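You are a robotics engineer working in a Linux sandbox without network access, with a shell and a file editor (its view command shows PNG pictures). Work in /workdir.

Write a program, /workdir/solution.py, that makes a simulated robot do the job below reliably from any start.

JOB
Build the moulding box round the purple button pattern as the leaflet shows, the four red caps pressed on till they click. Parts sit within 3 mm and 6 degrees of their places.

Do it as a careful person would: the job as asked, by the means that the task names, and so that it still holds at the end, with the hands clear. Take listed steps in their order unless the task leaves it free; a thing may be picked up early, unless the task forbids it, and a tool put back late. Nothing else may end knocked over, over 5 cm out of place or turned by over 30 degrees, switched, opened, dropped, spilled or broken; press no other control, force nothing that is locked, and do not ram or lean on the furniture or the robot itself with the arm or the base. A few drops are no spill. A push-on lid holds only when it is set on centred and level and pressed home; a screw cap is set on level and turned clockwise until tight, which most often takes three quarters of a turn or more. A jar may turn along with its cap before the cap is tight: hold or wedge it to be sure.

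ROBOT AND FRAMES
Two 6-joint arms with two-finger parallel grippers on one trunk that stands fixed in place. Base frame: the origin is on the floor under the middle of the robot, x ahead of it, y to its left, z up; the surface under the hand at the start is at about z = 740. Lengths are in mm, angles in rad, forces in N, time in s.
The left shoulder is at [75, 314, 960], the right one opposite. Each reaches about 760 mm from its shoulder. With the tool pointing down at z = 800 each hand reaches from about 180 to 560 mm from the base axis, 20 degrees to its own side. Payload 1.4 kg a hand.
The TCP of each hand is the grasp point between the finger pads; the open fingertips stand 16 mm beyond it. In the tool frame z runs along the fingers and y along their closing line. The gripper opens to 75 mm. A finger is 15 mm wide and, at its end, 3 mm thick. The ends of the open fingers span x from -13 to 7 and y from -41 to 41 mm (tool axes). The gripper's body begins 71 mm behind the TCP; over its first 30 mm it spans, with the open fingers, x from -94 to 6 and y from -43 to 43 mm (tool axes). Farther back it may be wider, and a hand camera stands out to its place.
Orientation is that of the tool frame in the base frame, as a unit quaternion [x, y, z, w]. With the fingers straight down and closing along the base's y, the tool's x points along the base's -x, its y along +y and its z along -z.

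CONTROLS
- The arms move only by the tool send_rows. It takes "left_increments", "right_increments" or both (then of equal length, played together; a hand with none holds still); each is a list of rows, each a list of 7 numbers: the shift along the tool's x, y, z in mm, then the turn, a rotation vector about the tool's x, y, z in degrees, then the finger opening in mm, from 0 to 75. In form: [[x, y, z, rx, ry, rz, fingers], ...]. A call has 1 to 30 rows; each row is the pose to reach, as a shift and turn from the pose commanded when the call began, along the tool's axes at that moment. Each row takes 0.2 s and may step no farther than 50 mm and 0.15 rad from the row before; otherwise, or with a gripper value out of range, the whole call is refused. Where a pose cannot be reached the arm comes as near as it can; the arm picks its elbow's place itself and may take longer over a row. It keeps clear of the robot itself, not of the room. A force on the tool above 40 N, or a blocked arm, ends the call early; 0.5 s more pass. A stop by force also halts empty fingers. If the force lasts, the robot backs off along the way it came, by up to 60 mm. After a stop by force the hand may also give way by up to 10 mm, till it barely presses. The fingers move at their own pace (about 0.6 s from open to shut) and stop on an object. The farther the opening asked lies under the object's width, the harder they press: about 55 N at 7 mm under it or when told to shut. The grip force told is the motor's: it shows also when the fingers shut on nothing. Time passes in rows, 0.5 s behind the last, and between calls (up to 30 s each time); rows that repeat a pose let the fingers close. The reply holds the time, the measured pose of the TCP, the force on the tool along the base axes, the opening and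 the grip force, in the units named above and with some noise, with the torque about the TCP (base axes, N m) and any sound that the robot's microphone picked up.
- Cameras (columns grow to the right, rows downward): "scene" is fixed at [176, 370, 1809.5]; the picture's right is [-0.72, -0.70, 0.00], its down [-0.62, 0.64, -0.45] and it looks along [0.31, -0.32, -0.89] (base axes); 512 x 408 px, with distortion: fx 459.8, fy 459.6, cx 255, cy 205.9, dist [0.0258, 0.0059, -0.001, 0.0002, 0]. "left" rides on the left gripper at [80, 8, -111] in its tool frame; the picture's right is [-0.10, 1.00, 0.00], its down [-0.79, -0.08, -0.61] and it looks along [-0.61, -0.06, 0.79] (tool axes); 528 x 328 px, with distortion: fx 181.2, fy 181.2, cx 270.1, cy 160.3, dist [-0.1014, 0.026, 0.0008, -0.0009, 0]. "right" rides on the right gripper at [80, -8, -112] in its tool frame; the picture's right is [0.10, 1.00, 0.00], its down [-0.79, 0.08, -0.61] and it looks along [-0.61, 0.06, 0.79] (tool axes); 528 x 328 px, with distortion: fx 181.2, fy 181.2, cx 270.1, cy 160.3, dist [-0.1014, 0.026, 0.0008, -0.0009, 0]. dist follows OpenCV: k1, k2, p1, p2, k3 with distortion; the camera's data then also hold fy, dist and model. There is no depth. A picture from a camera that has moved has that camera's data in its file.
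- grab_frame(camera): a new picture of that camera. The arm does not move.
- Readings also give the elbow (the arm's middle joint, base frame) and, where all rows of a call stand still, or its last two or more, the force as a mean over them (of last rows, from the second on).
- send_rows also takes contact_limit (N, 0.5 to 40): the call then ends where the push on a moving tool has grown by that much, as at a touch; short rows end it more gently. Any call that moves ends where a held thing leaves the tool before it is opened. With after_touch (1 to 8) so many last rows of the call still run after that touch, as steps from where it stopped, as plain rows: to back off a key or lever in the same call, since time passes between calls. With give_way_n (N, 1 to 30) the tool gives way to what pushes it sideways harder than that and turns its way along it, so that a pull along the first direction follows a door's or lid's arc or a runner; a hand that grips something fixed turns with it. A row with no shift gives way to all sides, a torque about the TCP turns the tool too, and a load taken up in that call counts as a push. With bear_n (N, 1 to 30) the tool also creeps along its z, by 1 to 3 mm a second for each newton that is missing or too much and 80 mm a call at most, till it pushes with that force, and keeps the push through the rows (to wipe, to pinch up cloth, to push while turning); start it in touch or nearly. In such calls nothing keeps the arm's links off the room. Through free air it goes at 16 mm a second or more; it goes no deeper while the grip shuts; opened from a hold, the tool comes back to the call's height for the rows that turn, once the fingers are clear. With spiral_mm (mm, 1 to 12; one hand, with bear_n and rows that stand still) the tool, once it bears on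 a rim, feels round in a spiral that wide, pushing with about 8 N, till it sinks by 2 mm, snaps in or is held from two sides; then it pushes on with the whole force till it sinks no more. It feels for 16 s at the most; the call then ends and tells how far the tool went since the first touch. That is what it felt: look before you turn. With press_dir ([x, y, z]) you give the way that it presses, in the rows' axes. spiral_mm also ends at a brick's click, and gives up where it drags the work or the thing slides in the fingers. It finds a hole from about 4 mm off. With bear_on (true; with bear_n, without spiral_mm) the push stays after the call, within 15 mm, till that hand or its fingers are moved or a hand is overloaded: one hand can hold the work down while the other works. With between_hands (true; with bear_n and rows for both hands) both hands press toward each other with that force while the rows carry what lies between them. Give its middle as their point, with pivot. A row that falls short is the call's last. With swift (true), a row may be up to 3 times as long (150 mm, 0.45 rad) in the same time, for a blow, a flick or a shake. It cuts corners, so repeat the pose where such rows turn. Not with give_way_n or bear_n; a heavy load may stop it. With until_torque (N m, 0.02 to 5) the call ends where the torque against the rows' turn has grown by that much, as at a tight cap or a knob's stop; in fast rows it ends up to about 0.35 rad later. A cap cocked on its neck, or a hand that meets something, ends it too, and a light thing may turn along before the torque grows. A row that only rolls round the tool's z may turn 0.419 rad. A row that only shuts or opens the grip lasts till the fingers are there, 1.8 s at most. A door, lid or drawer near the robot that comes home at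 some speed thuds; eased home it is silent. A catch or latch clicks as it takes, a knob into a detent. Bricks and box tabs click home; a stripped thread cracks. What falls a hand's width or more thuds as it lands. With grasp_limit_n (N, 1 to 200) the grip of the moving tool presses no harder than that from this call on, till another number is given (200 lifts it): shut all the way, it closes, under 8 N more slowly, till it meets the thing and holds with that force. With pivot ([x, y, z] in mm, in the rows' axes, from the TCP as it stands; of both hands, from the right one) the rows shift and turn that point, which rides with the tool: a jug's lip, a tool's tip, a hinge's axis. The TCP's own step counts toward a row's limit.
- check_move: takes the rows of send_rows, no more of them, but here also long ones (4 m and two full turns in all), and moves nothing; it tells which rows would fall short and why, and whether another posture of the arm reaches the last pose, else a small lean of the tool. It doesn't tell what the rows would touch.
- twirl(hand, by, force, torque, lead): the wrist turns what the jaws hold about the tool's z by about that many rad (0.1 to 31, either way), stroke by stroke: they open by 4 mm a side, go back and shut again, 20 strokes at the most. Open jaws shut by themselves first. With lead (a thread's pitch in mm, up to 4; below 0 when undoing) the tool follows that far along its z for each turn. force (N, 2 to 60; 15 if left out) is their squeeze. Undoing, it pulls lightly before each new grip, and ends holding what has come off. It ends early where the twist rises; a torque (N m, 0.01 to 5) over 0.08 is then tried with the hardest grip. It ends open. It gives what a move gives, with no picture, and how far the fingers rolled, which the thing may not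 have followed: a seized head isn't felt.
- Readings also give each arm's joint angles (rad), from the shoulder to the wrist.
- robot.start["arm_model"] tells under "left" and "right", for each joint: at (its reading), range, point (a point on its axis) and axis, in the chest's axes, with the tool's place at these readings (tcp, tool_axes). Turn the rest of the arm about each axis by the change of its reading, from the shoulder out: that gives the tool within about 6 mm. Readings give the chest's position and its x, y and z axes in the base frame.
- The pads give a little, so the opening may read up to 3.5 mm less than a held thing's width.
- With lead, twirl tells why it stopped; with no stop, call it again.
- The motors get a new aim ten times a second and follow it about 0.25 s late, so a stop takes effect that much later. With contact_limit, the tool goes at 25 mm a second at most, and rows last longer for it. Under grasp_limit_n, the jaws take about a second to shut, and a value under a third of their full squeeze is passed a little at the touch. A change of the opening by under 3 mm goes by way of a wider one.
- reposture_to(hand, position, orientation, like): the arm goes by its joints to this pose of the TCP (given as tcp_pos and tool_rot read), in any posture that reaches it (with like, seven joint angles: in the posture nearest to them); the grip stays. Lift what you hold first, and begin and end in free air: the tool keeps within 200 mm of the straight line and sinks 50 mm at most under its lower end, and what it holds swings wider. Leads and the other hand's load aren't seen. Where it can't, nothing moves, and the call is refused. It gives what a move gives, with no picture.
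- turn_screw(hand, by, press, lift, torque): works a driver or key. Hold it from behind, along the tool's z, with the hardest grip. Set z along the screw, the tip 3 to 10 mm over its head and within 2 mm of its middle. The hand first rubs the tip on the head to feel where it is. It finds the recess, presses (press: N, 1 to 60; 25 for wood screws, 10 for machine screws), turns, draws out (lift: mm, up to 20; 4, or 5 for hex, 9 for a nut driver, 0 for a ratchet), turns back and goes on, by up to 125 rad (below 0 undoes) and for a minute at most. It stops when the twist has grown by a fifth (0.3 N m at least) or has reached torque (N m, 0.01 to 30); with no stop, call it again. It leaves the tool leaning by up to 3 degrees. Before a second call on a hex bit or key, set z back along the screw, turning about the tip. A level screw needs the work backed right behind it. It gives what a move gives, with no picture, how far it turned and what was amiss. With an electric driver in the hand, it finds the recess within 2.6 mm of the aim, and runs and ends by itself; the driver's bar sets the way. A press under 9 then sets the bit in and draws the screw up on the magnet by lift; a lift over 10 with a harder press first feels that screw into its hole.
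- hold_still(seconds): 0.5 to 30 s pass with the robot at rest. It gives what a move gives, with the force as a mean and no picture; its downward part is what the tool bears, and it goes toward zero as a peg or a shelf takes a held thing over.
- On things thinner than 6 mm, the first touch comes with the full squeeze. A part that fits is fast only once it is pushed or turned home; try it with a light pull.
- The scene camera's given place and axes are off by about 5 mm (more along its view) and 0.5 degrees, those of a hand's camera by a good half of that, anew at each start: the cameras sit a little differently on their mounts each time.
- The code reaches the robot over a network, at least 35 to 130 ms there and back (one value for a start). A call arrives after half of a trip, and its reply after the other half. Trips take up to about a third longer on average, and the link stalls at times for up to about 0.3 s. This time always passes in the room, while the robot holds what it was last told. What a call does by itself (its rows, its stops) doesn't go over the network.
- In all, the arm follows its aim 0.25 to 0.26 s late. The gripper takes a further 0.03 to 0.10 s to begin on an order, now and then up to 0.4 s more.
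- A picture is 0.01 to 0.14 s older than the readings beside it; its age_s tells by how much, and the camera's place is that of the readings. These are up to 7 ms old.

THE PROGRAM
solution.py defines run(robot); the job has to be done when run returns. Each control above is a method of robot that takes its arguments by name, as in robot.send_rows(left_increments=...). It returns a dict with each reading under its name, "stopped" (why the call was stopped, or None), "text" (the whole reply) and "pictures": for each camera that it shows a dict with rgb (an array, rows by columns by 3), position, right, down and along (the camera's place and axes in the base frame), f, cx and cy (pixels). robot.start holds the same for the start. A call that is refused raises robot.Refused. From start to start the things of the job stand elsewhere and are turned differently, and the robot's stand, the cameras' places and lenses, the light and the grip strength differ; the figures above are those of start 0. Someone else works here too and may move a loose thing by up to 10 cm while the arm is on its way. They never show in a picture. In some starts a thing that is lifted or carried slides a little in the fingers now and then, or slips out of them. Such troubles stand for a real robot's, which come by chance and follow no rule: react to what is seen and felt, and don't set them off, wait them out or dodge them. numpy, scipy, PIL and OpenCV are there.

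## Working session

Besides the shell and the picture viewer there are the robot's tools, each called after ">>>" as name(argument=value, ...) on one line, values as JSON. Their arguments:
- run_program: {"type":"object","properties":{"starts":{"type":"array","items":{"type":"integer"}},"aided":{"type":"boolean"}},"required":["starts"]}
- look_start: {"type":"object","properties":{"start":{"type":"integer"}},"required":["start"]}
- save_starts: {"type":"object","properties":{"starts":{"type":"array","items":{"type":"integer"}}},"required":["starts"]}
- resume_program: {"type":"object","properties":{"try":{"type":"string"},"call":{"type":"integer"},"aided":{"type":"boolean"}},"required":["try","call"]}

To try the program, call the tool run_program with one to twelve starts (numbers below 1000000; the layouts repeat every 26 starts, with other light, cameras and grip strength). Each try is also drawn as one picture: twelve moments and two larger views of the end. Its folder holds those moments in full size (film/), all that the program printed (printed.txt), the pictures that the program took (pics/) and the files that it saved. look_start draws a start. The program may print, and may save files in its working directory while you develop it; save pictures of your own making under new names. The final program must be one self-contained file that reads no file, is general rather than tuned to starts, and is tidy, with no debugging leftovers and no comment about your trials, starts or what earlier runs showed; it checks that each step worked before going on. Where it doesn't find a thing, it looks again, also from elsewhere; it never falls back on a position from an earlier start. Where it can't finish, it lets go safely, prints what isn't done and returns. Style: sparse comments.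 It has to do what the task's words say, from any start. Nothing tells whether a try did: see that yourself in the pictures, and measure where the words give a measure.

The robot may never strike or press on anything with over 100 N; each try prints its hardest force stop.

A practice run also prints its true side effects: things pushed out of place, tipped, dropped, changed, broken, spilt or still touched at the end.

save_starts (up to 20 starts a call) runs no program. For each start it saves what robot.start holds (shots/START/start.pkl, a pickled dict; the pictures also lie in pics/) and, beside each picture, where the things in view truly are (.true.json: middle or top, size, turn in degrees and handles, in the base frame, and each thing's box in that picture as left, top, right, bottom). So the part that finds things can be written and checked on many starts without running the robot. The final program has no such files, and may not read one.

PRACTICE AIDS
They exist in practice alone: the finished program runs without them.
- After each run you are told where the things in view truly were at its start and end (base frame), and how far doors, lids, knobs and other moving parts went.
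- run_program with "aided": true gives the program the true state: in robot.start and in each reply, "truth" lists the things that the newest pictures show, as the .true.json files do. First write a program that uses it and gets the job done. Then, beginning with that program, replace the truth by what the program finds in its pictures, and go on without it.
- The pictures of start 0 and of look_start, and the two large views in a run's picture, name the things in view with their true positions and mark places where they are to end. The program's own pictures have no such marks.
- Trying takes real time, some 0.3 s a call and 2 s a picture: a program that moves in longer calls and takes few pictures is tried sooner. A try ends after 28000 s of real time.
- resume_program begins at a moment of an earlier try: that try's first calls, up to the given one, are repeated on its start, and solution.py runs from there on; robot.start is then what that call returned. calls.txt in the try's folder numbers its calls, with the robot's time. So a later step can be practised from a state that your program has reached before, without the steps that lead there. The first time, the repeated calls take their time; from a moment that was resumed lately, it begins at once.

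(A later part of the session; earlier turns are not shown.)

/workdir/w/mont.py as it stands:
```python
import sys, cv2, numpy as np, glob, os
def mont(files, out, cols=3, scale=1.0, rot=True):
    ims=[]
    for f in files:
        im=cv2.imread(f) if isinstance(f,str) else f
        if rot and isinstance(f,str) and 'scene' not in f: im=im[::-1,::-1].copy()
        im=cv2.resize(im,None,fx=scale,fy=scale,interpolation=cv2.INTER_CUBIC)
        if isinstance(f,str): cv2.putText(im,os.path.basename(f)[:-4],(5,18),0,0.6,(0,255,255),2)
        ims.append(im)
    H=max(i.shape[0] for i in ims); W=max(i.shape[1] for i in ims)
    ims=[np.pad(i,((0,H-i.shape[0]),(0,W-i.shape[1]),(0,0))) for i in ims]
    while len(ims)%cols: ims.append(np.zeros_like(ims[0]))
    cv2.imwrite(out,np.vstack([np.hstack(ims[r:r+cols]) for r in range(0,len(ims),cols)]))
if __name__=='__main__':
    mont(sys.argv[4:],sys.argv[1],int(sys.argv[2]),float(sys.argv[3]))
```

```bash
cd /workdir; cat src/8_plan.py src/x_log.py w/dev.py w/p1.py
```

```text
# ---------------------------------------------------------------- planning

def rocked(tools, pivots, ways):
    """Each tool pose raised, turned across and about its closing line and twisted, in each way: ways x poses."""
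    closing = tools[..., :3, 1]
    rises, rolls, pitches, twists = (np.reshape(column, (-1,) + (1,) * closing.ndim) for column in np.transpose(ways))
    vectors = np.radians(rolls * unit(np.cross(Z, closing)) + pitches * closing)
    R = Rotation.from_rotvec((twists * Z + 0 * closing).reshape(-1, 3), True) * Rotation.from_rotvec(vectors.reshape(-1, 3))
    R = R.as_matrix().reshape(vectors.shape + (3,))
    motions = np.zeros(vectors.shape[:-1] + (4, 4))
    motions[..., :3, :3], motions[..., 3, 3] = R, 1
    motions[..., :3, 3] = pivots - (R @ pivots[..., None])[..., 0] + rises * Z
    return motions @ tools


def reach_cost(arm, tools, rise, leniency=0.0):
    """What speaks against these tool poses and those just above them; infinite out of reach."""
    cost = np.full(tools.shape[:-2], np.inf)
    usable = (tools[..., 2, 2] < -0.3) & (np.abs(tools[..., 2, 1]) < 0.45)
    low = tools[usable]
    high = low.copy()
    high[:, 2, 3] += np.broadcast_to(rise, usable.shape)[usable]
    slack = np.minimum(arm.kin.slack(arm.rough_joints(low)), arm.kin.slack(arm.rough_joints(high)) + 0.02) + leniency
    cost[usable] = np.where(slack > 0.08, (np.maximum(0.22 - slack, 0) / 0.07) ** 2, np.inf) + 3 * (1 + low[:, 2, 2])
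    return cost


def tightness(room):
    return np.where(room > 0, 2.5 * np.exp(-np.abs(room) / 1.5), np.inf)


def room_cost(arm, tools, opening, ground, leniency=0.0):
    points, needed = hand_points(round(opening))
    points = placed(tools, points)
    near_robot = (apply(inverse(arm.calibration.stand), points)[..., 0] < 130) & (points[..., 2] < 50)
    return tightness((np.where(near_robot, -9, ground.clearance(points)) - needed).min(-1) + leniency)


def cheapest(arm, tools, cost, openings, ground, leniency=0.0):
    """Of several tool poses for each grasp (ways x grasps), the best one that has room, and its cost."""
    tools, cost = tools.reshape(-1, len(openings), 4, 4), cost.reshape(-1, len(openings))
    finite = np.isfinite(cost)
    tried = finite & (cost.argsort(0).argsort(0) < 2000 // max(finite.any(0).sum(), 1) + 3)
    total = np.full(cost.shape, np.inf)
    for opening in np.unique(openings):
        some = tried & (openings == opening)
        total[some] = cost[some] + room_cost(arm, tools[some], opening, ground, leniency)
    return tools[total.argmin(0), np.arange(len(openings))], total.min(0)


def takings(arm, part, ground, twists=(0,)):
    """For each grasp, the tool pose that takes the part where it lies, and the cost.

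    With a twist the jaws, wide open, stand across the part at that angle and turn it as they shut.
    """
    kind = part.kind
    grasps, widths, costs = kind.grasps
    tools = (part.pose @ kind.spins[:None if kind.round else 1])[:, None] @ grasps
    ways = np.array(list(itertools.product([0], [0] if kind.round else np.linspace(-1, 1, 9) * kind.rock, [0], twists)))
    tools = rocked(tools, tools[..., :3, :3] @ PINCH + tools[..., :3, 3], ways)
    aslant = 3 * (ways[:, 1] / kind.rock) ** 2 + np.abs(ways) @ [0, 1 / 8, 0, 1 / 15]
    cost = reach_cost(arm, tools, 25) + aslant[:, None, None] + 4 * tools[..., 2, 1] ** 2 + costs
    if any(twists):
        return cheapest(arm, tools, cost, 0 * widths + 75, Ground([part.body()], ground))
    return cheapest(arm, tools, cost, widths + 7, ground)


def seatings(arm, kind, seat, grasps, widths, ground, leniency=0.0):
    """For each grasp, the tool pose at which the part is let go in its seat, and the cost."""
    ways, costs = kind.lets * [1.0, 1, 1, 0], kind.lets[:, 3, None, None]
    ways[:, 0] += np.abs(kind.points[:, 1]).max() * np.sin(np.radians(np.hypot(ways[:, 1], ways[:, 2])))
    tools = rocked((seat @ kind.spins)[:, None] @ grasps, seat[:3, 3], ways)
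    cost = reach_cost(arm, tools, (kind.entry + 5 - kind.lets[:, 0])[:, None, None], leniency / 30)
    return cheapest(arm, tools, 1.5 * cost + costs, widths + 4, ground, leniency)


def set_downs(kind, ground):
    """Poses in which a part can be left to wait, their costs, and for each the poses that it then counts as."""
    spots = np.array(list(itertools.product(range(-170, 101, 15), range(-340, 341, 15), [0])))
    around = np.array([turn(Z, a) @ X * r for a in range(0, 360, 12) for r in np.linspace(0, kind.radius + 12, 9)])
    near, far = (ground.height.ravel()[ground.cells(spots[:, None] + around * s)] for s in (1, 1 + 45 / kind.radius))
    crowding, chosen = (far > 10).mean(1), []
    for i in np.argsort(crowding + RNG.random(len(spots)) / 50):
        if np.abs(near[i]).max() < 0.5 and all(norm(spots[i] - spots[k]) > 55 for k in chosen):
            chosen.append(i)
    flat = Ground([Body(Shape([box((-99, 99), (-99, 99), (TABLE, 0), "board")]))])
    rests = [(np.eye(4), {"pin": 4, "short wall": 2, "notched wall": 2}.get(kind.name, 0))]
    if kind.round:
        rests.append((settled(kind, frame(R=turn(Y, 90)) @ frame(-kind.middle), flat), 2))
    if kind.round and kind.name != "pin":
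        rests += [(dropped(kind, frame(R=turn(Y, tilt)), flat), 1.5) for tilt in (-14, 14)]
    options = []
    for i in chosen[:20]:
        upright = len(options) + np.arange(24)
        for (pose, cost), yaw in itertools.product(rests, range(0, 360, 15)):
            alike = upright if kind.round and pose[2, 2] > 0.9 else np.full(24, len(options))
            options.append((frame(spots[i], turn(Z, yaw)) @ pose, cost + 6 * crowding[i], alike))
    for x, y in itertools.product(sum(RACKS.values(), ()), range(RACK_Y - 60, RACK_Y + 61, 15)):
        pose = frame((x, y, 0), turn(Z, 90))
        if kind.name in RACKS and ground.lift(apply(pose, kind.points)) < 0.5:
            options.append((pose, abs(y - RACK_Y) / 60, np.full(24, len(options))))
    if not options:
        raise Trouble(f"there is no room to set the {kind.name} down")
    return tuple(map(np.array, zip(*options)))


class Route:
    """The cheapest way to bring a part to its seat, with set-downs for a new grasp or the other arm if need be.

    With no seat, any set-down that keeps clear of the given points will do.
    """

    HOP = 6.0

    def __init__(self, arms, part, ground, seat=None, keep_clear=None):
        self.arms, self.part, self.kind, self.ground = arms, part, part.kind, ground
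        self.seat, self.keep_clear = seat, keep_clear
        grasps, widths, _ = self.kind.grasps
        self.direct = np.array([np.inf * widths if seat is None else seatings(arm, self.kind, seat, grasps, widths, ground)[1]
                                for arm in arms])

    def stops(self):
        """The set-down poses, the cost of going on from each, and the cost of going on with each arm and grasp."""
        kind, (grasps, widths, grip_costs) = self.kind, self.kind.grasps
        poses, base, alike = set_downs(kind, self.ground)
        table = np.full((len(self.arms), len(poses), len(grasps)), np.inf)
        hands = [hand_points(round(width + 7)) for width in widths]
        for up in np.unique(poses[:, 2].round(3), axis=0):
            floor = tightness(np.array([(points @ (up @ g)[:3] + up @ g[:, 3] - needed).min()
                                        for g, (points, needed) in zip(grasps, hands)]))
            rows, columns = np.flatnonzero((poses[:, 2].round(3) == up).all(1)), np.flatnonzero(np.isfinite(floor))
            for k, arm in enumerate(self.arms):
                table[k][np.ix_(rows, columns)] = reach_cost(arm, poses[rows, None] @ grasps[columns], 25) + floor[columns]
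        if self.seat is None:
            clear = [kind.shape.clearance(apply(inverse(pose), self.keep_clear), 9).min() > 7 for pose in poses]
            onward = np.where(clear, base, np.inf)
            return poses, onward, (table + onward[:, None]).min(1)
        holding = self.direct
        for _ in range(3):
            onward = (table + (holding + grip_costs)[:, None]).min((0, 2))[alike].min(1) + base + self.HOP
            holding = np.minimum(self.direct, (table + onward[:, None]).min(1))
        return poses, onward, holding

    def first_grasp(self, ground=None):
        """(cost, arm, tool pose, index of the grasp) with which to begin."""
        tools, costs = map(np.array, zip(*[takings(arm, self.part, ground or self.ground) for arm in self.arms]))
        if self.kind.name == "bridge" and (costs + self.direct).min() > 5:
            for k, arm in enumerate(self.arms):
                others, twisted = takings(arm, self.part, ground or self.ground, (-40, -20, 20, 40))
                tools[k][twisted < costs[k]], costs[k] = others[twisted < costs[k]], np.minimum(costs[k], twisted)
        total = costs + self.direct
        if total.min() > costs.min() + self.HOP + 2:
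            total = costs + self.stops[2]
        k, grasp = np.unravel_index(total.argmin(), total.shape)
        return total[k, grasp], self.arms[k], tools[k, grasp], grasp

    def release(self, arm, grasp, width):
        """(tool pose, whether that is the seat) for the part as it is held; None if there is no place for it."""
        best = (np.inf, None, False)
        if self.seat is not None:
            tools, costs = seatings(arm, self.kind, self.seat, grasp[None], np.array([width]), self.ground, 1.0)
            best = (costs[0], tools[0], True)
        if best[0] > self.HOP + 4:
            poses, onward, _ = self.stops
            tools = poses @ grasp
            cost = reach_cost(arm, tools, 25, 0.03) + onward
            some = np.argsort(cost)[:300]
            cost = cost[some] + room_cost(arm, tools[some], width + 7, self.ground, 1.0)
            if cost.min() < best[0] - 2:
                best = (cost.min(), tools[some[cost.argmin()]], False)
        return best[1:] if np.isfinite(best[0]) else None


def next_route(arms, bench, parts, seat):
    """The route to take next toward filling the seat: that of one of the parts, or of another that is in its way."""
    options = []
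    for part in parts:
        route = Route(arms, part, bench.ground(part), seat)
        options.append((route.first_grasp()[0], len(options), route))
    for _, _, route in options[:] if min(options)[0] > 9 else ():
        part = route.part
        near = [p for p in bench.standing(part) if p.seat is None and norm(p.middle - part.middle) < 130 + p.kind.radius]
        near = sorted(near, key=lambda p: norm(p.middle - part.middle) - p.kind.radius)[:4]
        for group in [*itertools.combinations(near, 1), *itertools.combinations(near[:3], 2)]:
            if Route.HOP * len(group) + 2 > min(options)[0]:
                break
            cost, _, tool, grasp = route.first_grasp(bench.ground(part, *group))
            if cost + Route.HOP * len(group) < min(options)[0]:
                hand = apply(tool, hand_points(round(part.kind.grasps[1][grasp] + 10))[0])
                for other in group:
                    aside = Route(arms, other, bench.ground(other), None, hand)
                    options.append((cost + Route.HOP * len(group) + aside.first_grasp()[0] / 2, len(options), aside))
    return min(options)[2] if np.isfinite(min(options)[0]) else None


import pickle, time, traceback
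np.set_printoptions(precision=2, suppress=True, linewidth=220)
class Tap:
    """Development only: records every call."""
    def __init__(self, robot):
        self.inner, self.start, self.Refused, self.log, self.calls = robot, robot.start, robot.Refused, [('start', {}, robot.start)], 0
        self.file = open('trace.txt', 'w'); self.t = 0; self.truth = robot.start.get('truth'); self.kept = {}
    def __getattr__(self, name):
        if name.startswith('__'): raise AttributeError(name)
        def call(**kw):
            r = getattr(self.inner, name)(**kw); self.log.append((name, kw, r)); self.calls += 1
            self.t = r.get('time_s', self.t)
            if name == 'grab_frame': self.truth = r.get('truth')
            extra = [l for l in r['text'].split('\n') if not l.startswith(('left', 'right', 'time_s', 'chest', 'truth', 'stops so far')) and name != 'grab_frame']
            if extra: note('TEXT', ' | '.join(extra)[:400])
            return r
        return call
    def __reduce__(self): return (str, ('tap',))
TAP = None
def note(*a):
    if TAP: print(f'[{TAP.calls} {TAP.t:.0f}s]', *[f'{x:.2f}' if isinstance(x, float) else x for x in a], file=TAP.file, flush=True)
def keep(picture, arm, bench):
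    if TAP: TAP.kept[TAP.calls] = dict(pose=picture.pose, side=arm and arm.side, tool=arm and arm.tool(), opening=arm and arm.opening, q=arm and arm.q, balance=arm and arm.balance,
        held=arm and arm.held and (arm.held.kind.name, arm.in_hand), parts=[(p.kind.name, p.pose, p.seat is not None) for p in bench.parts])
def logged(f):
    def run(robot):
        global TAP
        TAP = Tap(robot)
        try: f(TAP)
        except BaseException:
            note(traceback.format_exc()); print(traceback.format_exc()[-600:])
        finally:
            pickle.dump((TAP.log, TAP.kept), open('log.pkl', 'wb')); print('cpu', round(time.process_time()), 'calls', TAP.calls)
    return run
def deg(v): return np.asarray(v) * [1, 1, 1, 57.3, 57.3, 57.3]
import pickle, sys, time, glob, json, os
sys.path.insert(0,'/workdir/w')
for f in sorted(glob.glob('/workdir/src/[1-9x]*_*.py')):
    if '/ex' not in f: exec(compile(open(f).read(),f,'exec'))
np.set_printoptions(precision=2,suppress=True,linewidth=200)
def shots(run):
    L=pickle.load(open(f'/workdir/runs/{run}/log.pkl','rb')); out=[]
    K={h:Kinematics(L[0]['arm_model'][h],L[0]['chest position']) for h in SIDES}
    mount={h:inverse(K[h].pose(K[h].joints_of(L[0],h)))@Picture(L[0]['pictures'][h]).read for h in SIDES}
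    for r in L:
        if 'time_s' in r: last=r
        for c,d in r['pictures'].items():
            p=Picture(d); p.cam=c; p.reply=last; p.tag=r['tag']; p.truth=r.get('truth'); p.data=d
            if c!='scene': p.width=last[c+'_width']; p.mount=mount[c]; p.kin=K[c]; p.q=K[c].joints_of(last,c); p.qc=r.get('qc',{}).get(c)
            out.append(p)
    return out
def overlay(p,bodies,s=3,at=None,half=60,gamma=0.8,flip=True):
    E=Edges(p,bodies,2); off,ok=E.find(p,2)
    im=cv2.resize((255*(np.clip(p.raw,0,255)/255)**gamma).astype(np.uint8)[:,:,::-1],None,fx=s,fy=s,interpolation=cv2.INTER_CUBIC)
    for i,(u,t) in enumerate(zip(E.uv,E.tangent)):
        c=(0,255,0) if ok[i] and abs(off[i])<0.7 else (0,0,255)
        a,b=((u+0.5+k*0.5*t)*s-0.5 for k in (-1,1))
        cv2.line(im,tuple(int(v*16) for v in a),tuple(int(v*16) for v in b),c,1,cv2.LINE_AA,4)
    if at is not None: im=cv2.getRectSubPix(im,(2*half*s,2*half*s),tuple(float(round(v)) for v in p.pixels(np.array(at,float))*s))
    return im[::-1,::-1].copy() if flip and p.size[0]>520 else im
from mont import mont
LAY=pickle.load(open('/workdir/w/layouts.pkl','rb'))
def origin_of(th): return np.array(min([t['centre'] for t in th if 'notched' in t['name']]))-[30,245,24]
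def kind_of(name):
    n=name.split()
    return KINDS.get(n[-1]) or (KINDS[n[0]+' wall'] if n[-1]=='wall' else None)
def true_parts(i):
    th=LAY[i%26]; b=origin_of(th); out=[]
    for t in th:
        k=kind_of(t['name'])
        if k is None: continue
        c=np.array(t['centre'])-b; R=turn(Z,t['yaw']+(90 if k.name=='bridge' else 0)); h=k.shape.corners[:,2].max()/2
        if t['tilt']>50: R=turn(Z,40*i)@turn(X,90)
        elif t['tilt']>10: R=turn(X if abs(c[1])>360 else -Y,t['tilt'])
        p=Part(k,frame(c,R)@frame((0,0,-h))); p.tilt=t['tilt']; out.append(p)
    return b,out
exec(open('/workdir/w/dev.py').read())
class R: pass
def seats():
    q=turn(Z,90)
    return ([('pattern',frame((0,0,POCKET),turn(Z,-90)))]+[('cone',frame((x,y,PLATE))) for x,y in PEGS]
      +[('notched wall',frame((x,0,PLATE),q)) for x in (52,-52)]+[('short wall',frame((0,y,PLATE))) for y in (-68,68)]
      +[('cap',frame((x,y,POST))) for x,y in POSTS]+[('bridge',frame((0,0,PLATE+NOTCH-4))),('pin',frame((0,0,POCKET+16)))])
def setup(i):
    r=R(); r.start=pickle.load(open(f'/workdir/shots/{i}/start.pkl','rb'))
    b,ps=true_parts(i); arms=[Arm(r,s) for s in SIDES]
    for a in arms: a.calibration.stand=frame(-b)
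    bench=Bench(); bench.parts=ps
    for p in ps:
        if p.tilt>50: p.pose=settled(p.kind,p.pose,bench.ground(p))
    return b,bench,arms
def desc(arm,T):
    q=arm.rough_joints(T); return f"{arm.side[0]} lean {angle(T[:3,2],-Z):.0f} bend {q[2]-.24:.2f} j4 {q[4]-1.57:.2f} j5 {q[5]:.2f}"
if __name__=='__main__':
  for i in map(int,sys.argv[1:]):
    b,bench,arms=setup(i); print('== layout',i,b); t=time.process_time()
    for name,seat in seats():
        c=[p for p in bench.parts if p.kind.name==name and p.seat is None]
        if not c: continue
        line=f'{name:12s} '; worst=0
        for hop in range(5):
            r=next_route(arms,bench,c,seat)
            if r is None: p=c[0]; line+=f'NO ROUTE at {p.middle} take {[takings(a,p,bench.ground(p))[1].min() for a in arms]} seat {Route(arms,p,bench.ground(p),seat).direct.min(1)}'; worst=99; break
            cost,arm,T,g=r.first_grasp(); p=r.part; worst=max(worst,cost)
            G,W,_=p.kind.grasps; out=r.release(arm,G[g],W[g]); P=T@inverse(G[g])
            line+=f'[{cost:.1f}] {p.kind.name} w{W[g]:.0f} {desc(arm,T)} rock {angle(P[:3,2],p.pose[:3,2]):.0f} tw {0 if p.kind.round else angle(P[:3,0],p.pose[:3,0]):.0f} -> '
            if out is None: line+='NO RELEASE'; worst=99; break
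            P=out[0]@inverse(G[g]); line+=desc(arm,out[0])
            if out[1]: line+=f' up {P[2,3]-seat[2,3]:.0f} tilt {angle(P[:3,2],Z):.0f}'; break
            line+=f' PARK {P[:3,3]} {heading(P[:3,0]):.0f} tilt {angle(P[:3,2],Z):.0f}\n             '; p.pose=settled(p.kind,P,bench.ground(p))
        p.pose=p.seat=seat
        if worst>6 or hop or len(sys.argv)<4: print(line)
    print('cpu',round(time.process_time()-t))
```

View /workdir/start0/pics/000_scene.png

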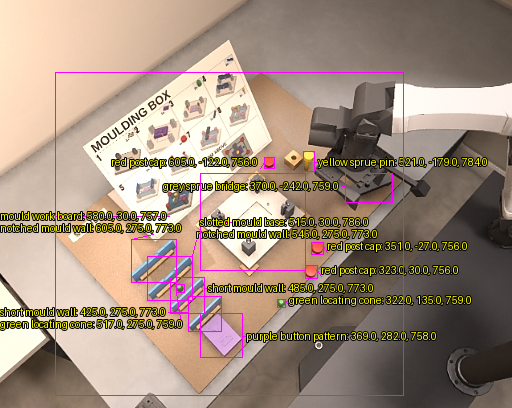

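```bash
cd /workdir; ls runs/008_start1 runs/008_start1/pics | head -60; ls runs/004_start0 runs/004_start0/pics | head -60; cat w/e1.py; cat w/mont.py; ls w/o1 w/o2 w/old | head -50
```

```text
runs/008_start1:
calls.txt
film
film.png
log.pkl
pics
printed.txt
solution.py
trace.txt

runs/008_start1/pics:
000_left.json
000_left.png
000_right.json
000_right.png
000_scene.json
000_scene.png
004_scene.json
004_scene.png
007_left.json
007_left.png
009_left.json
009_left.png
012_left.json
012_left.png
014_left.json
014_left.png
019_right.json
019_right.png
021_right.json
021_right.png
024_right.json
024_right.png
026_right.json
026_right.png
029_scene.json
029_scene.png
runs/004_start0:
calls.txt
film
film.png
log.pkl
pics
printed.txt
solution.py

runs/004_start0/pics:
000_left.json
000_left.png
000_right.json
000_right.png
000_scene.json
000_scene.png
003_right.json
003_right.png
006_right.json
006_right.png
008_right.json
008_right.png
010_right.json
010_right.png
012_right.json
012_right.png
015_right.json
015_right.png
017_right.json
017_right.png
019_right.json
019_right.png
022_right.json
022_right.png
024_right.json
024_right.png
026_right.json
026_right.png
029_right.json
029_right.png
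031_right.json
031_right.png
033_right.json
033_right.png
035_right.json
035_right.png
038_right.json
038_right.png
040_right.json
040_right.png
042_right.json
042_right.png
045_right.json
045_right.png
047_scene.json
047_scene.png
049_left.json
049_left.png
051_left.json
051_left.png


_look = Cell.look
def look(self, arm, base_only=False):
    p = _look(self, arm, base_only); note('look', arm.side, 'q', p.fit.quality, p.fit.count, p.fit.nudge * [1, 1, 1, 57, 57, 57]); return p
Cell.look = look
@logged
def run(robot):
    cell = Cell(robot); cell.orient(); note('stand', inverse(cell.arms[0].calibration.stand)[:3, 3])
    cell.survey()
    for arm in cell.arms: note('mount', gap(arm.mount, arm.read_mount) * [1, 1, 1, 57, 57, 57], 'lags', arm.lags.ravel() * 1000)
    for p in cell.bench.parts[:9]: note(p.kind.name, None if p.pose is None else (p.middle, round(angle(p.pose[:3, 2], Z))))
    arm = cell.arms[1]; out = []
    for target, lean in (((-60, -60, 130), 15), ((40, -60, 130), 42)):
        T = frame(target, tool_down(25, lean)); cell.move(arm, T, 10); q0 = arm.joints(T)
        for variant in range(4):
            for k in range(6):
                q = q0 + RNG.uniform(-0.004, 0.004, 6)
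                run_up = np.array([8, 14, 10, -18, 12, 12]) / 1000 * (1, 1, 1.8, 1.8)[variant]
                way = np.sign(run_up); shares = [(0.5, 0.2, 0, 0, 0), (0, 0, 0, 0), (0.6, 0.3, 0.1, 0, 0, 0), (0.8, 0.6, 0.4, 0.2, 0, 0, 0)][variant]
                arm.send([q - run_up + arm.lag(-way)] * 3 + [q - run_up * s + arm.lag(way) for s in shares])
                note('land', variant, (arm.q - q) * 1000); arm.learn(way, 0.8)
            q = arm.q.copy(); arm.send([q + arm.lag(0)] * 2); note('centre', (arm.q - q) * 1000)
import sys, cv2, numpy as np, glob, os
def mont(files, out, cols=3, scale=1.0, rot=True):
    ims=[]
    for f in files:
        im=cv2.imread(f) if isinstance(f,str) else f
        if rot and isinstance(f,str) and 'scene' not in f: im=im[::-1,::-1].copy()
        im=cv2.resize(im,None,fx=scale,fy=scale,interpolation=cv2.INTER_CUBIC)
        if isinstance(f,str): cv2.putText(im,os.path.basename(f)[:-4],(5,18),0,0.6,(0,255,255),2)
        ims.append(im)
    H=max(i.shape[0] for i in ims); W=max(i.shape[1] for i in ims)
    ims=[np.pad(i,((0,H-i.shape[0]),(0,W-i.shape[1]),(0,0))) for i in ims]
    while len(ims)%cols: ims.append(np.zeros_like(ims[0]))
    cv2.imwrite(out,np.vstack([np.hstack(ims[r:r+cols]) for r in range(0,len(ims),cols)]))
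if __name__=='__main__':
    mont(sys.argv[4:],sys.argv[1],int(sys.argv[2]),float(sys.argv[3]))
w/o1
w/o2

w/old:
ex1.py
ex2.py
ex3.py
ex4.py
ex_lib.py
explore_lib.py
```

```bash
cd /workdir; cat shots/0/pics/000_scene.true.json 2>/dev/null | head -80 || ls shots/0; ls shots/0 shots/0/pics; ls shots
```

```text
{"time_s": 0.0, "things": [{"name": "purple button pattern", "centre": [369.0, 282.0, 758.0], "size": [80.0, 54.0, 18.0], "yaw": 179.0, "tilt": 0, "foot_top_z": [749.0, 767.0], "box": [200, 313, 242, 357]}, {"name": "green locating cone", "centre": [517.0, 275.0, 759.0], "size": [16.0, 16.0, 20.0], "yaw": -149.0, "tilt": 0, "foot_top_z": [749.0, 769.0], "box": [176, 284, 184, 292]}, {"name": "notched mould wall", "centre": [545.0, 275.0, 773.0], "size": [125.0, 6.0, 48.0], "yaw": -90.0, "tilt": 0, "foot_top_z": [749.0, 796.0], "box": [147, 256, 192, 300]}, {"name": "short mould wall", "centre": [425.0, 275.0, 773.0], "size": [93.0, 6.0, 48.0], "yaw": -90.0, "tilt": 0, "foot_top_z": [749.0, 796.0], "box": [188, 296, 221, 331]}, {"name": "green locating cone", "centre": [322.0, 135.0, 759.0], "size": [16.0, 16.0, 20.0], "yaw": -106.0, "tilt": 0, "foot_top_z": [749.0, 769.0], "box": [277, 299, 285, 307]}, {"name": "notched mould wall", "centre": [605.0, 275.0, 773.0], "size": [125.0, 6.0, 48.0], "yaw": -90.0, "tilt": 0, "foot_top_z": [749.0, 796.0], "box": [131, 239, 176, 282]}, {"name": "short mould wall", "centre": [485.0, 275.0, 773.0], "size": [93.0, 6.0, 48.0], "yaw": -90.0, "tilt": 0, "foot_top_z": [749.0, 796.0], "box": [170, 277, 204, 313]}, {"name": "grey sprue bridge", "centre": [370.0, -242.0, 759.0], "size": [30.0, 132.0, 21.0], "yaw": -23.0, "tilt": 0, "foot_top_z": [749.0, 770.0], "box": [345, 173, 392, 202]}, {"name": "yellow sprue pin", "centre": [521.0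, -179.0, 784.0], "size": [26.0, 26.0, 71.0], "yaw": -17.0, "tilt": 0, "foot_top_z": [749.0, 820.0], "box": [303, 151, 314, 171]}, {"name": "red post cap", "centre": [569.0, -320.0, 756.0], "size": [28.0, 28.0, 14.0], "yaw": -137.0, "tilt": 0, "foot_top_z": [749.0, 763.0]}, {"name": "red post cap", "centre": [323.0, 30.0, 756.0], "size": [28.0, 28.0, 14.0], "yaw": -59.0, "tilt": 0, "foot_top_z": [749.0, 763.0], "box": [305, 265, 317, 278]}, {"name": "red post cap", "centre": [605.0, -122.0, 756.0], "size": [28.0, 28.0, 14.0], "yaw": -31.0, "tilt": 0, "foot_top_z": [749.0, 763.0], "box": [264, 157, 274, 168]}, {"name": "red post cap", "centre": [351.0, -27.0, 756.0], "size": [28.0, 28.0, 14.0], "yaw": -139.0, "tilt": 0, "foot_top_z": [749.0, 763.0], "box": [311, 242, 323, 254]}, {"name": "slotted mould base", "centre": [515.0, 30.0, 786.0], "size": [200.0, 170.0, 75.0], "yaw": -90.0, "tilt": 0, "foot_top_z": [749.0, 824.0], "box": [200, 173, 305, 270]}, {"name": "mould work board", "centre": [580.0, 30.0, 757.0], "size": [740.0, 530.0, 35.0], "yaw": -90.0, "tilt": 0, "foot_top_z": [740.0, 775.0], "box": [55, 72, 403, 395]}]}shots/0:
pics
start.pkl

shots/0/pics:
000_left.json
000_left.png
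000_left.true.json
000_right.json
000_right.png
000_right.true.json
000_scene.json
000_scene.png
000_scene.true.json
0
1
10
11
12
13
14
15
16
17
18
19
2
20
21
22
23
24
25
3
4
5
6
7
8
9
```

```bash
cd /workdir; python3 w/mont.py w/a.png 2 1.5 runs/008_start1/pics/007_left.png runs/008_start1/pics/009_left.png runs/008_start1/pics/019_right.png runs/008_start1/pics/021_right.png; cat runs/008_start1/trace.txt | head -50
```

```text
[3 7s] stand [617.07  80.2  744.26]
[5 16s] look left q 0.93 943 [ 8.67  5.2   2.59  0.68  4.66 -0.91]
[7 20s] look left q 0.96 1180 [-0.43  0.25  1.06  0.19 -0.22 -0.11]
[9 23s] look left q 0.92 658 [-0.88 -0.84 -0.73 -0.25  0.1  -0.01]
[11 26s] look left q 0.95 1040 [ 0.42  0.16  0.08  0.18 -0.11 -0.05]
[14 37s] look right q 0.91 925 [ 1.53 -8.23  0.61 -0.46  4.08 -0.62]
[16 42s] look right q 0.93 889 [ 1.29  1.96  2.54 -0.46  0.01  0.01]
[18 46s] look right q 0.83 410 [ 0.23 -1.21  0.71  0.12 -0.01 -0.1 ]
[20 49s] look right q 0.92 685 [-0.97  0.02  0.15 -0.06  0.01  0.08]
[22 54s] mount [ 2.47  2.34  0.15  0.01 -0.31 -0.03] lags [-10.96 -31.   -16.87 -23.   -15.   -17.33   9.76  20.    18.    17.76  14.    15.  ]
[22 54s] mount [-3.07  0.54  2.08  0.   -0.43 -0.03] lags [ -9.01 -31.   -18.39 -23.   -15.   -15.49   5.    20.    18.    21.    14.    15.97]
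[22 54s] pattern (array([-174.55,  140.32,    7.94]), 1)
[22 54s] cone (array([-154.8 , -346.36,   10.01]), 0)
[22 54s] cone (array([-127.89, -132.18,   10.01]), 0)
[22 54s] cap (array([-103.47, -359.68,    7.01]), 0)
[22 54s] cap (array([ -60.63, -158.24,    7.01]), 0)
[22 54s] cap (array([-191.85, -217.19,    7.01]), 0)
[22 54s] cap (array([  -0.26, -266.74,    7.01]), 0)
[22 54s] bridge (array([  49.63, -380.58,    8.2 ]), 4)
[22 54s] pin (array([-141.5 ,   35.14,   52.01]), 0)
[25 74s] land 0 [ -1.28 -15.15  53.9  -23.17  -3.76  -1.48]
[26 76s] land 0 [  3.24  16.19 -17.77  15.39   1.8    0.19]
[27 78s] land 0 [ -2.4  -50.42 113.95 -46.12  -1.46  -6.68]
[28 81s] land 0 [ -1.83 -26.58  76.5  -30.28   0.98   6.69]
[29 84s] land 0 [-3.42 -6.76 41.72 -5.56 -1.04 -1.6 ]
[30 86s] land 0 [-1.64  1.58 -0.7   6.31 -4.25 -1.13]
[31 87s] centre [ -1.6   12.41 -27.65  14.14  -1.76  -1.84]
[32 89s] land 1 [ 1.54 17.85 12.03  8.95  2.38  2.08]
[33 92s] land 1 [  6.41  30.66 -66.33  30.95   3.15  10.07]
[34 94s] land 1 [  8.12  15.   -21.67  -0.24   0.96   3.41]
[35 96s] land 1 [ -0.08 -35.83  36.9  -28.01   0.84  -4.12]
[36 98s] land 1 [ -4.48 -37.68  48.69 -32.41   0.93   0.02]
[37 100s] land 1 [ -0.02   6.54 -40.73  20.05  -0.06   2.58]
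[38 101s] centre [ -1.    21.71 -61.12  27.91  -1.5   -1.11]
[39 103s] land 2 [-3.21 -9.26 15.   -2.21 -6.45 -8.1 ]
[40 106s] land 2 [-4.28 10.13 -9.34  4.35 -0.37  1.65]
[41 109s] land 2 [ -2.73 -10.55  24.43  -1.85  -0.44  -6.95]
[42 111s] land 2 [   3.86   46.64 -100.31   41.94    1.74    3.33]
[43 114s] land 2 [ -3.99  -7.63   8.3  -11.09  -2.41  -2.76]
[44 116s] land 2 [ 1.85 -4.96 16.37 -1.51  4.91  0.74]
[45 118s] centre [ -2.4  -13.17  23.62 -13.67  -0.93  -0.78]
[46 120s] land 3 [ -1.69 -18.37  38.84 -19.89  -5.38  -2.6 ]
[47 123s] land 3 [  1.71 -20.51  32.   -17.48  -1.05   3.39]
[48 126s] land 3 [-0.07 -8.25 32.81 -6.14  4.49  2.43]
[49 129s] land 3 [ -1.72  46.14 -69.61  37.59  -1.49  -2.17]
[50 132s] land 3 [  3.94 -21.23  75.68 -36.14   2.53   0.29]
[51 134s] land 3 [ -3.58  51.1  -88.13  37.77  -1.68   1.07]
[52 136s] centre [ -0.82   2.86 -11.81   1.5   -0.61  -0.86]
[54 142s] land 0 [ -1.9   22.86 -64.61  24.56  -1.97  -1.34]
[55 144s] land 0 [-1.08 -7.82  5.91 -8.62  2.3  -3.35]
```

View /workdir/w/a.png

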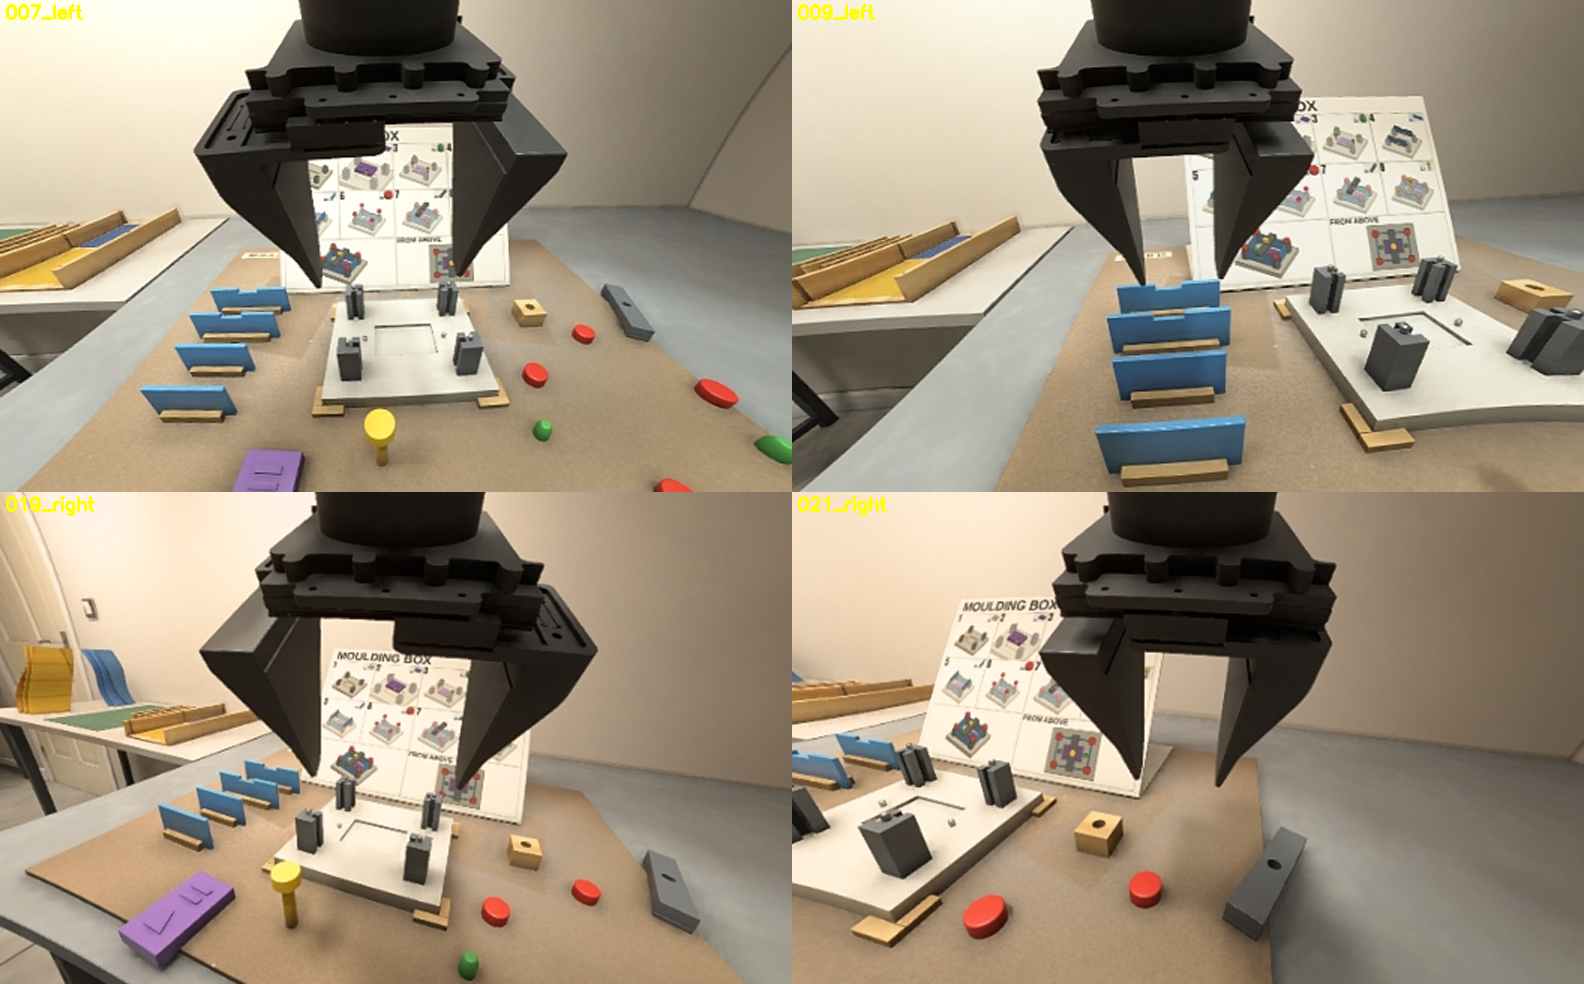

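```bash
cd /workdir; cat w/t6.py | head -60; cat w/e2.py; cat runs/012_start0/calls.txt | head; cat runs/012_start0/printed.txt | head
```

```text
exec(open('w/dev.py').read()); from plot import plots
stats={s:[] for s in STUFF}
def collect(p,B):
    st=p.stuff(B.bodies()+p.robot,2); m=cv2.erode(np.uint8(st==STUFF.index('board')),np.ones((3,3)))>0
    s=p.raw[m]; s=s[(s.max(1)<250)&(s.min(1)>25)]
    if len(s)<500: return
    g=np.array([170,143,115])/np.median(s/s.sum(1,keepdims=True),axis=0); rgb=p.raw*(g/g.mean())
    for k,n in enumerate(STUFF):
        v=rgb[cv2.erode(np.uint8(st==k),np.ones((3,3)))>0]
        if len(v): stats[n].append(v[RNG.integers(len(v),size=min(len(v),60))])
for i in range(26):
    d=pickle.load(open(f'shots/{i}/start.pkl','rb')); B=Bench(); b,B.parts=true_parts(i)
    p=Picture(d['pictures']['scene']); p.pose=frame(-b)@p.read
    fit=B.register(p,spread_of(8,0.6)); p.pose=inverse(fit.motion)@p.pose; collect(p,B)
J,R=pickle.load(open('w/located.pkl','rb')); print(J,R[0][0].keys())
for j,r in zip(J,R):
    i=int(j[0].split('start')[1]); B=Bench(); b,B.parts=true_parts(i); S=[p for p in shots(j[0])[4:] if p.cam==j[2]]
    for p,d in list(zip(S,r))[::3]:
        p.pose=d['pose'] if d['pose'][2,3]<600 else frame(-b)@d['pose']; p.robot=[Body(hand_shape(round(2*p.width)),p.pose@inverse(p.mount))]; collect(p,B)
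im=np.zeros((900,1200,3),np.uint8)
for n in STUFF:
    if not stats[n]: continue
    v=np.vstack(stats[n]); f=features(v); print(n,len(v),'top',np.median(v[f[:,0]>np.median(f[:,0])],0).round(),'chroma',np.percentile(f[:,1:],[10,50,90],axis=0).T.ravel())
    if n in('paper','steel','hole','finger','post','plate'): continue
    for a in f: cv2.circle(im,(int(450+a[1]*170),int(480-a[2]*170)),1,COLOURS[n][::-1] if n!='table' else (255,255,255),-1)
cv2.imwrite('w/a.png',im); pickle.dump(stats,open('w/stats.pkl','wb'))


@logged
def run(robot):
    arm = Arm(robot, 'right'); K = arm.kin; out = []
    def play(qs, **kw):
        start = inverse(K.pose(arm.command)); t = TAP.t
        rows = [[*T[:3, 3].tolist(), *np.degrees(rotvec(T[:3, :3])).tolist(), 10.0] for T in (start @ K.pose(q) for q in qs)]
        arm.take(robot.send_rows(right_increments=rows, **kw)); arm.command = qs[-1]
        return TAP.t - t
    def rep(q):
        T = K.pose(q); arm.command = q
        arm.take(robot.reposture_to(hand='right', position=T[:3, 3].tolist(), orientation=Rotation.from_matrix(T[:3, :3]).as_quat().tolist(), like=[float(v) for v in np.insert(q, 2, 0)]))
    q0 = np.array([0.3, 0.75, 1.2, 0.8, 1.57, 0]); rep(q0)
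    d = np.array([15, 50, 40, -45, 35, 35]) / 1000
    for k in range(3):
        for s in (-1, 1):
            dt = play([q0 + s * d * f for f in (0, 0.6, 1, 1)], give_way_n=30); note('give', s, dt, (arm.command - arm.q) * 1000)
    play([arm.q] * 2, give_way_n=30)
    F = np.array([7, 30, 20, 22, 17, 14]) / 1000; mask = np.array([0, 0, 0, 1, 1, 1])
    for n in (1, 2):
        for k in range(45):
            q = arm.q.copy(); a = rng_sign = RNG.choice([-1, 1], 6) * (F + RNG.uniform(0, 0.03 / n, 6)) * mask
            play([q + a] * n + [q], give_way_n=30); out.append((f'pulse{n}', a, arm.q - q))
    for variant in range(3):
        for k in range(14):
            q = arm.q + RNG.uniform(-0.006, 0.006, 6) * mask; q_ = arm.q.copy()
            back = [[1, 1, 0, 0], [1, 1, 0.6, 0.3, 0, 0], [1, 1, 0]][variant]
            play([q - mask * (F + 0.014) if b == 1 else q + mask * (F - 0.014 * b) for b in back] + [q], give_way_n=30)
            note('land', variant, (arm.q - q) * 1000)
    pickle.dump(out, open('out.pkl', 'wb'))
1 1.1 s reposture_to
2 2.9 s send_rows
3 4.4 s send_rows
4 5.8 s send_rows
5 7.2 s send_rows
6 8.6 s send_rows
7 10.1 s send_rows
8 11.1 s send_rows
9 12.1 s send_rows
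10 13.1 s send_rows
cpu 2 calls 140
```

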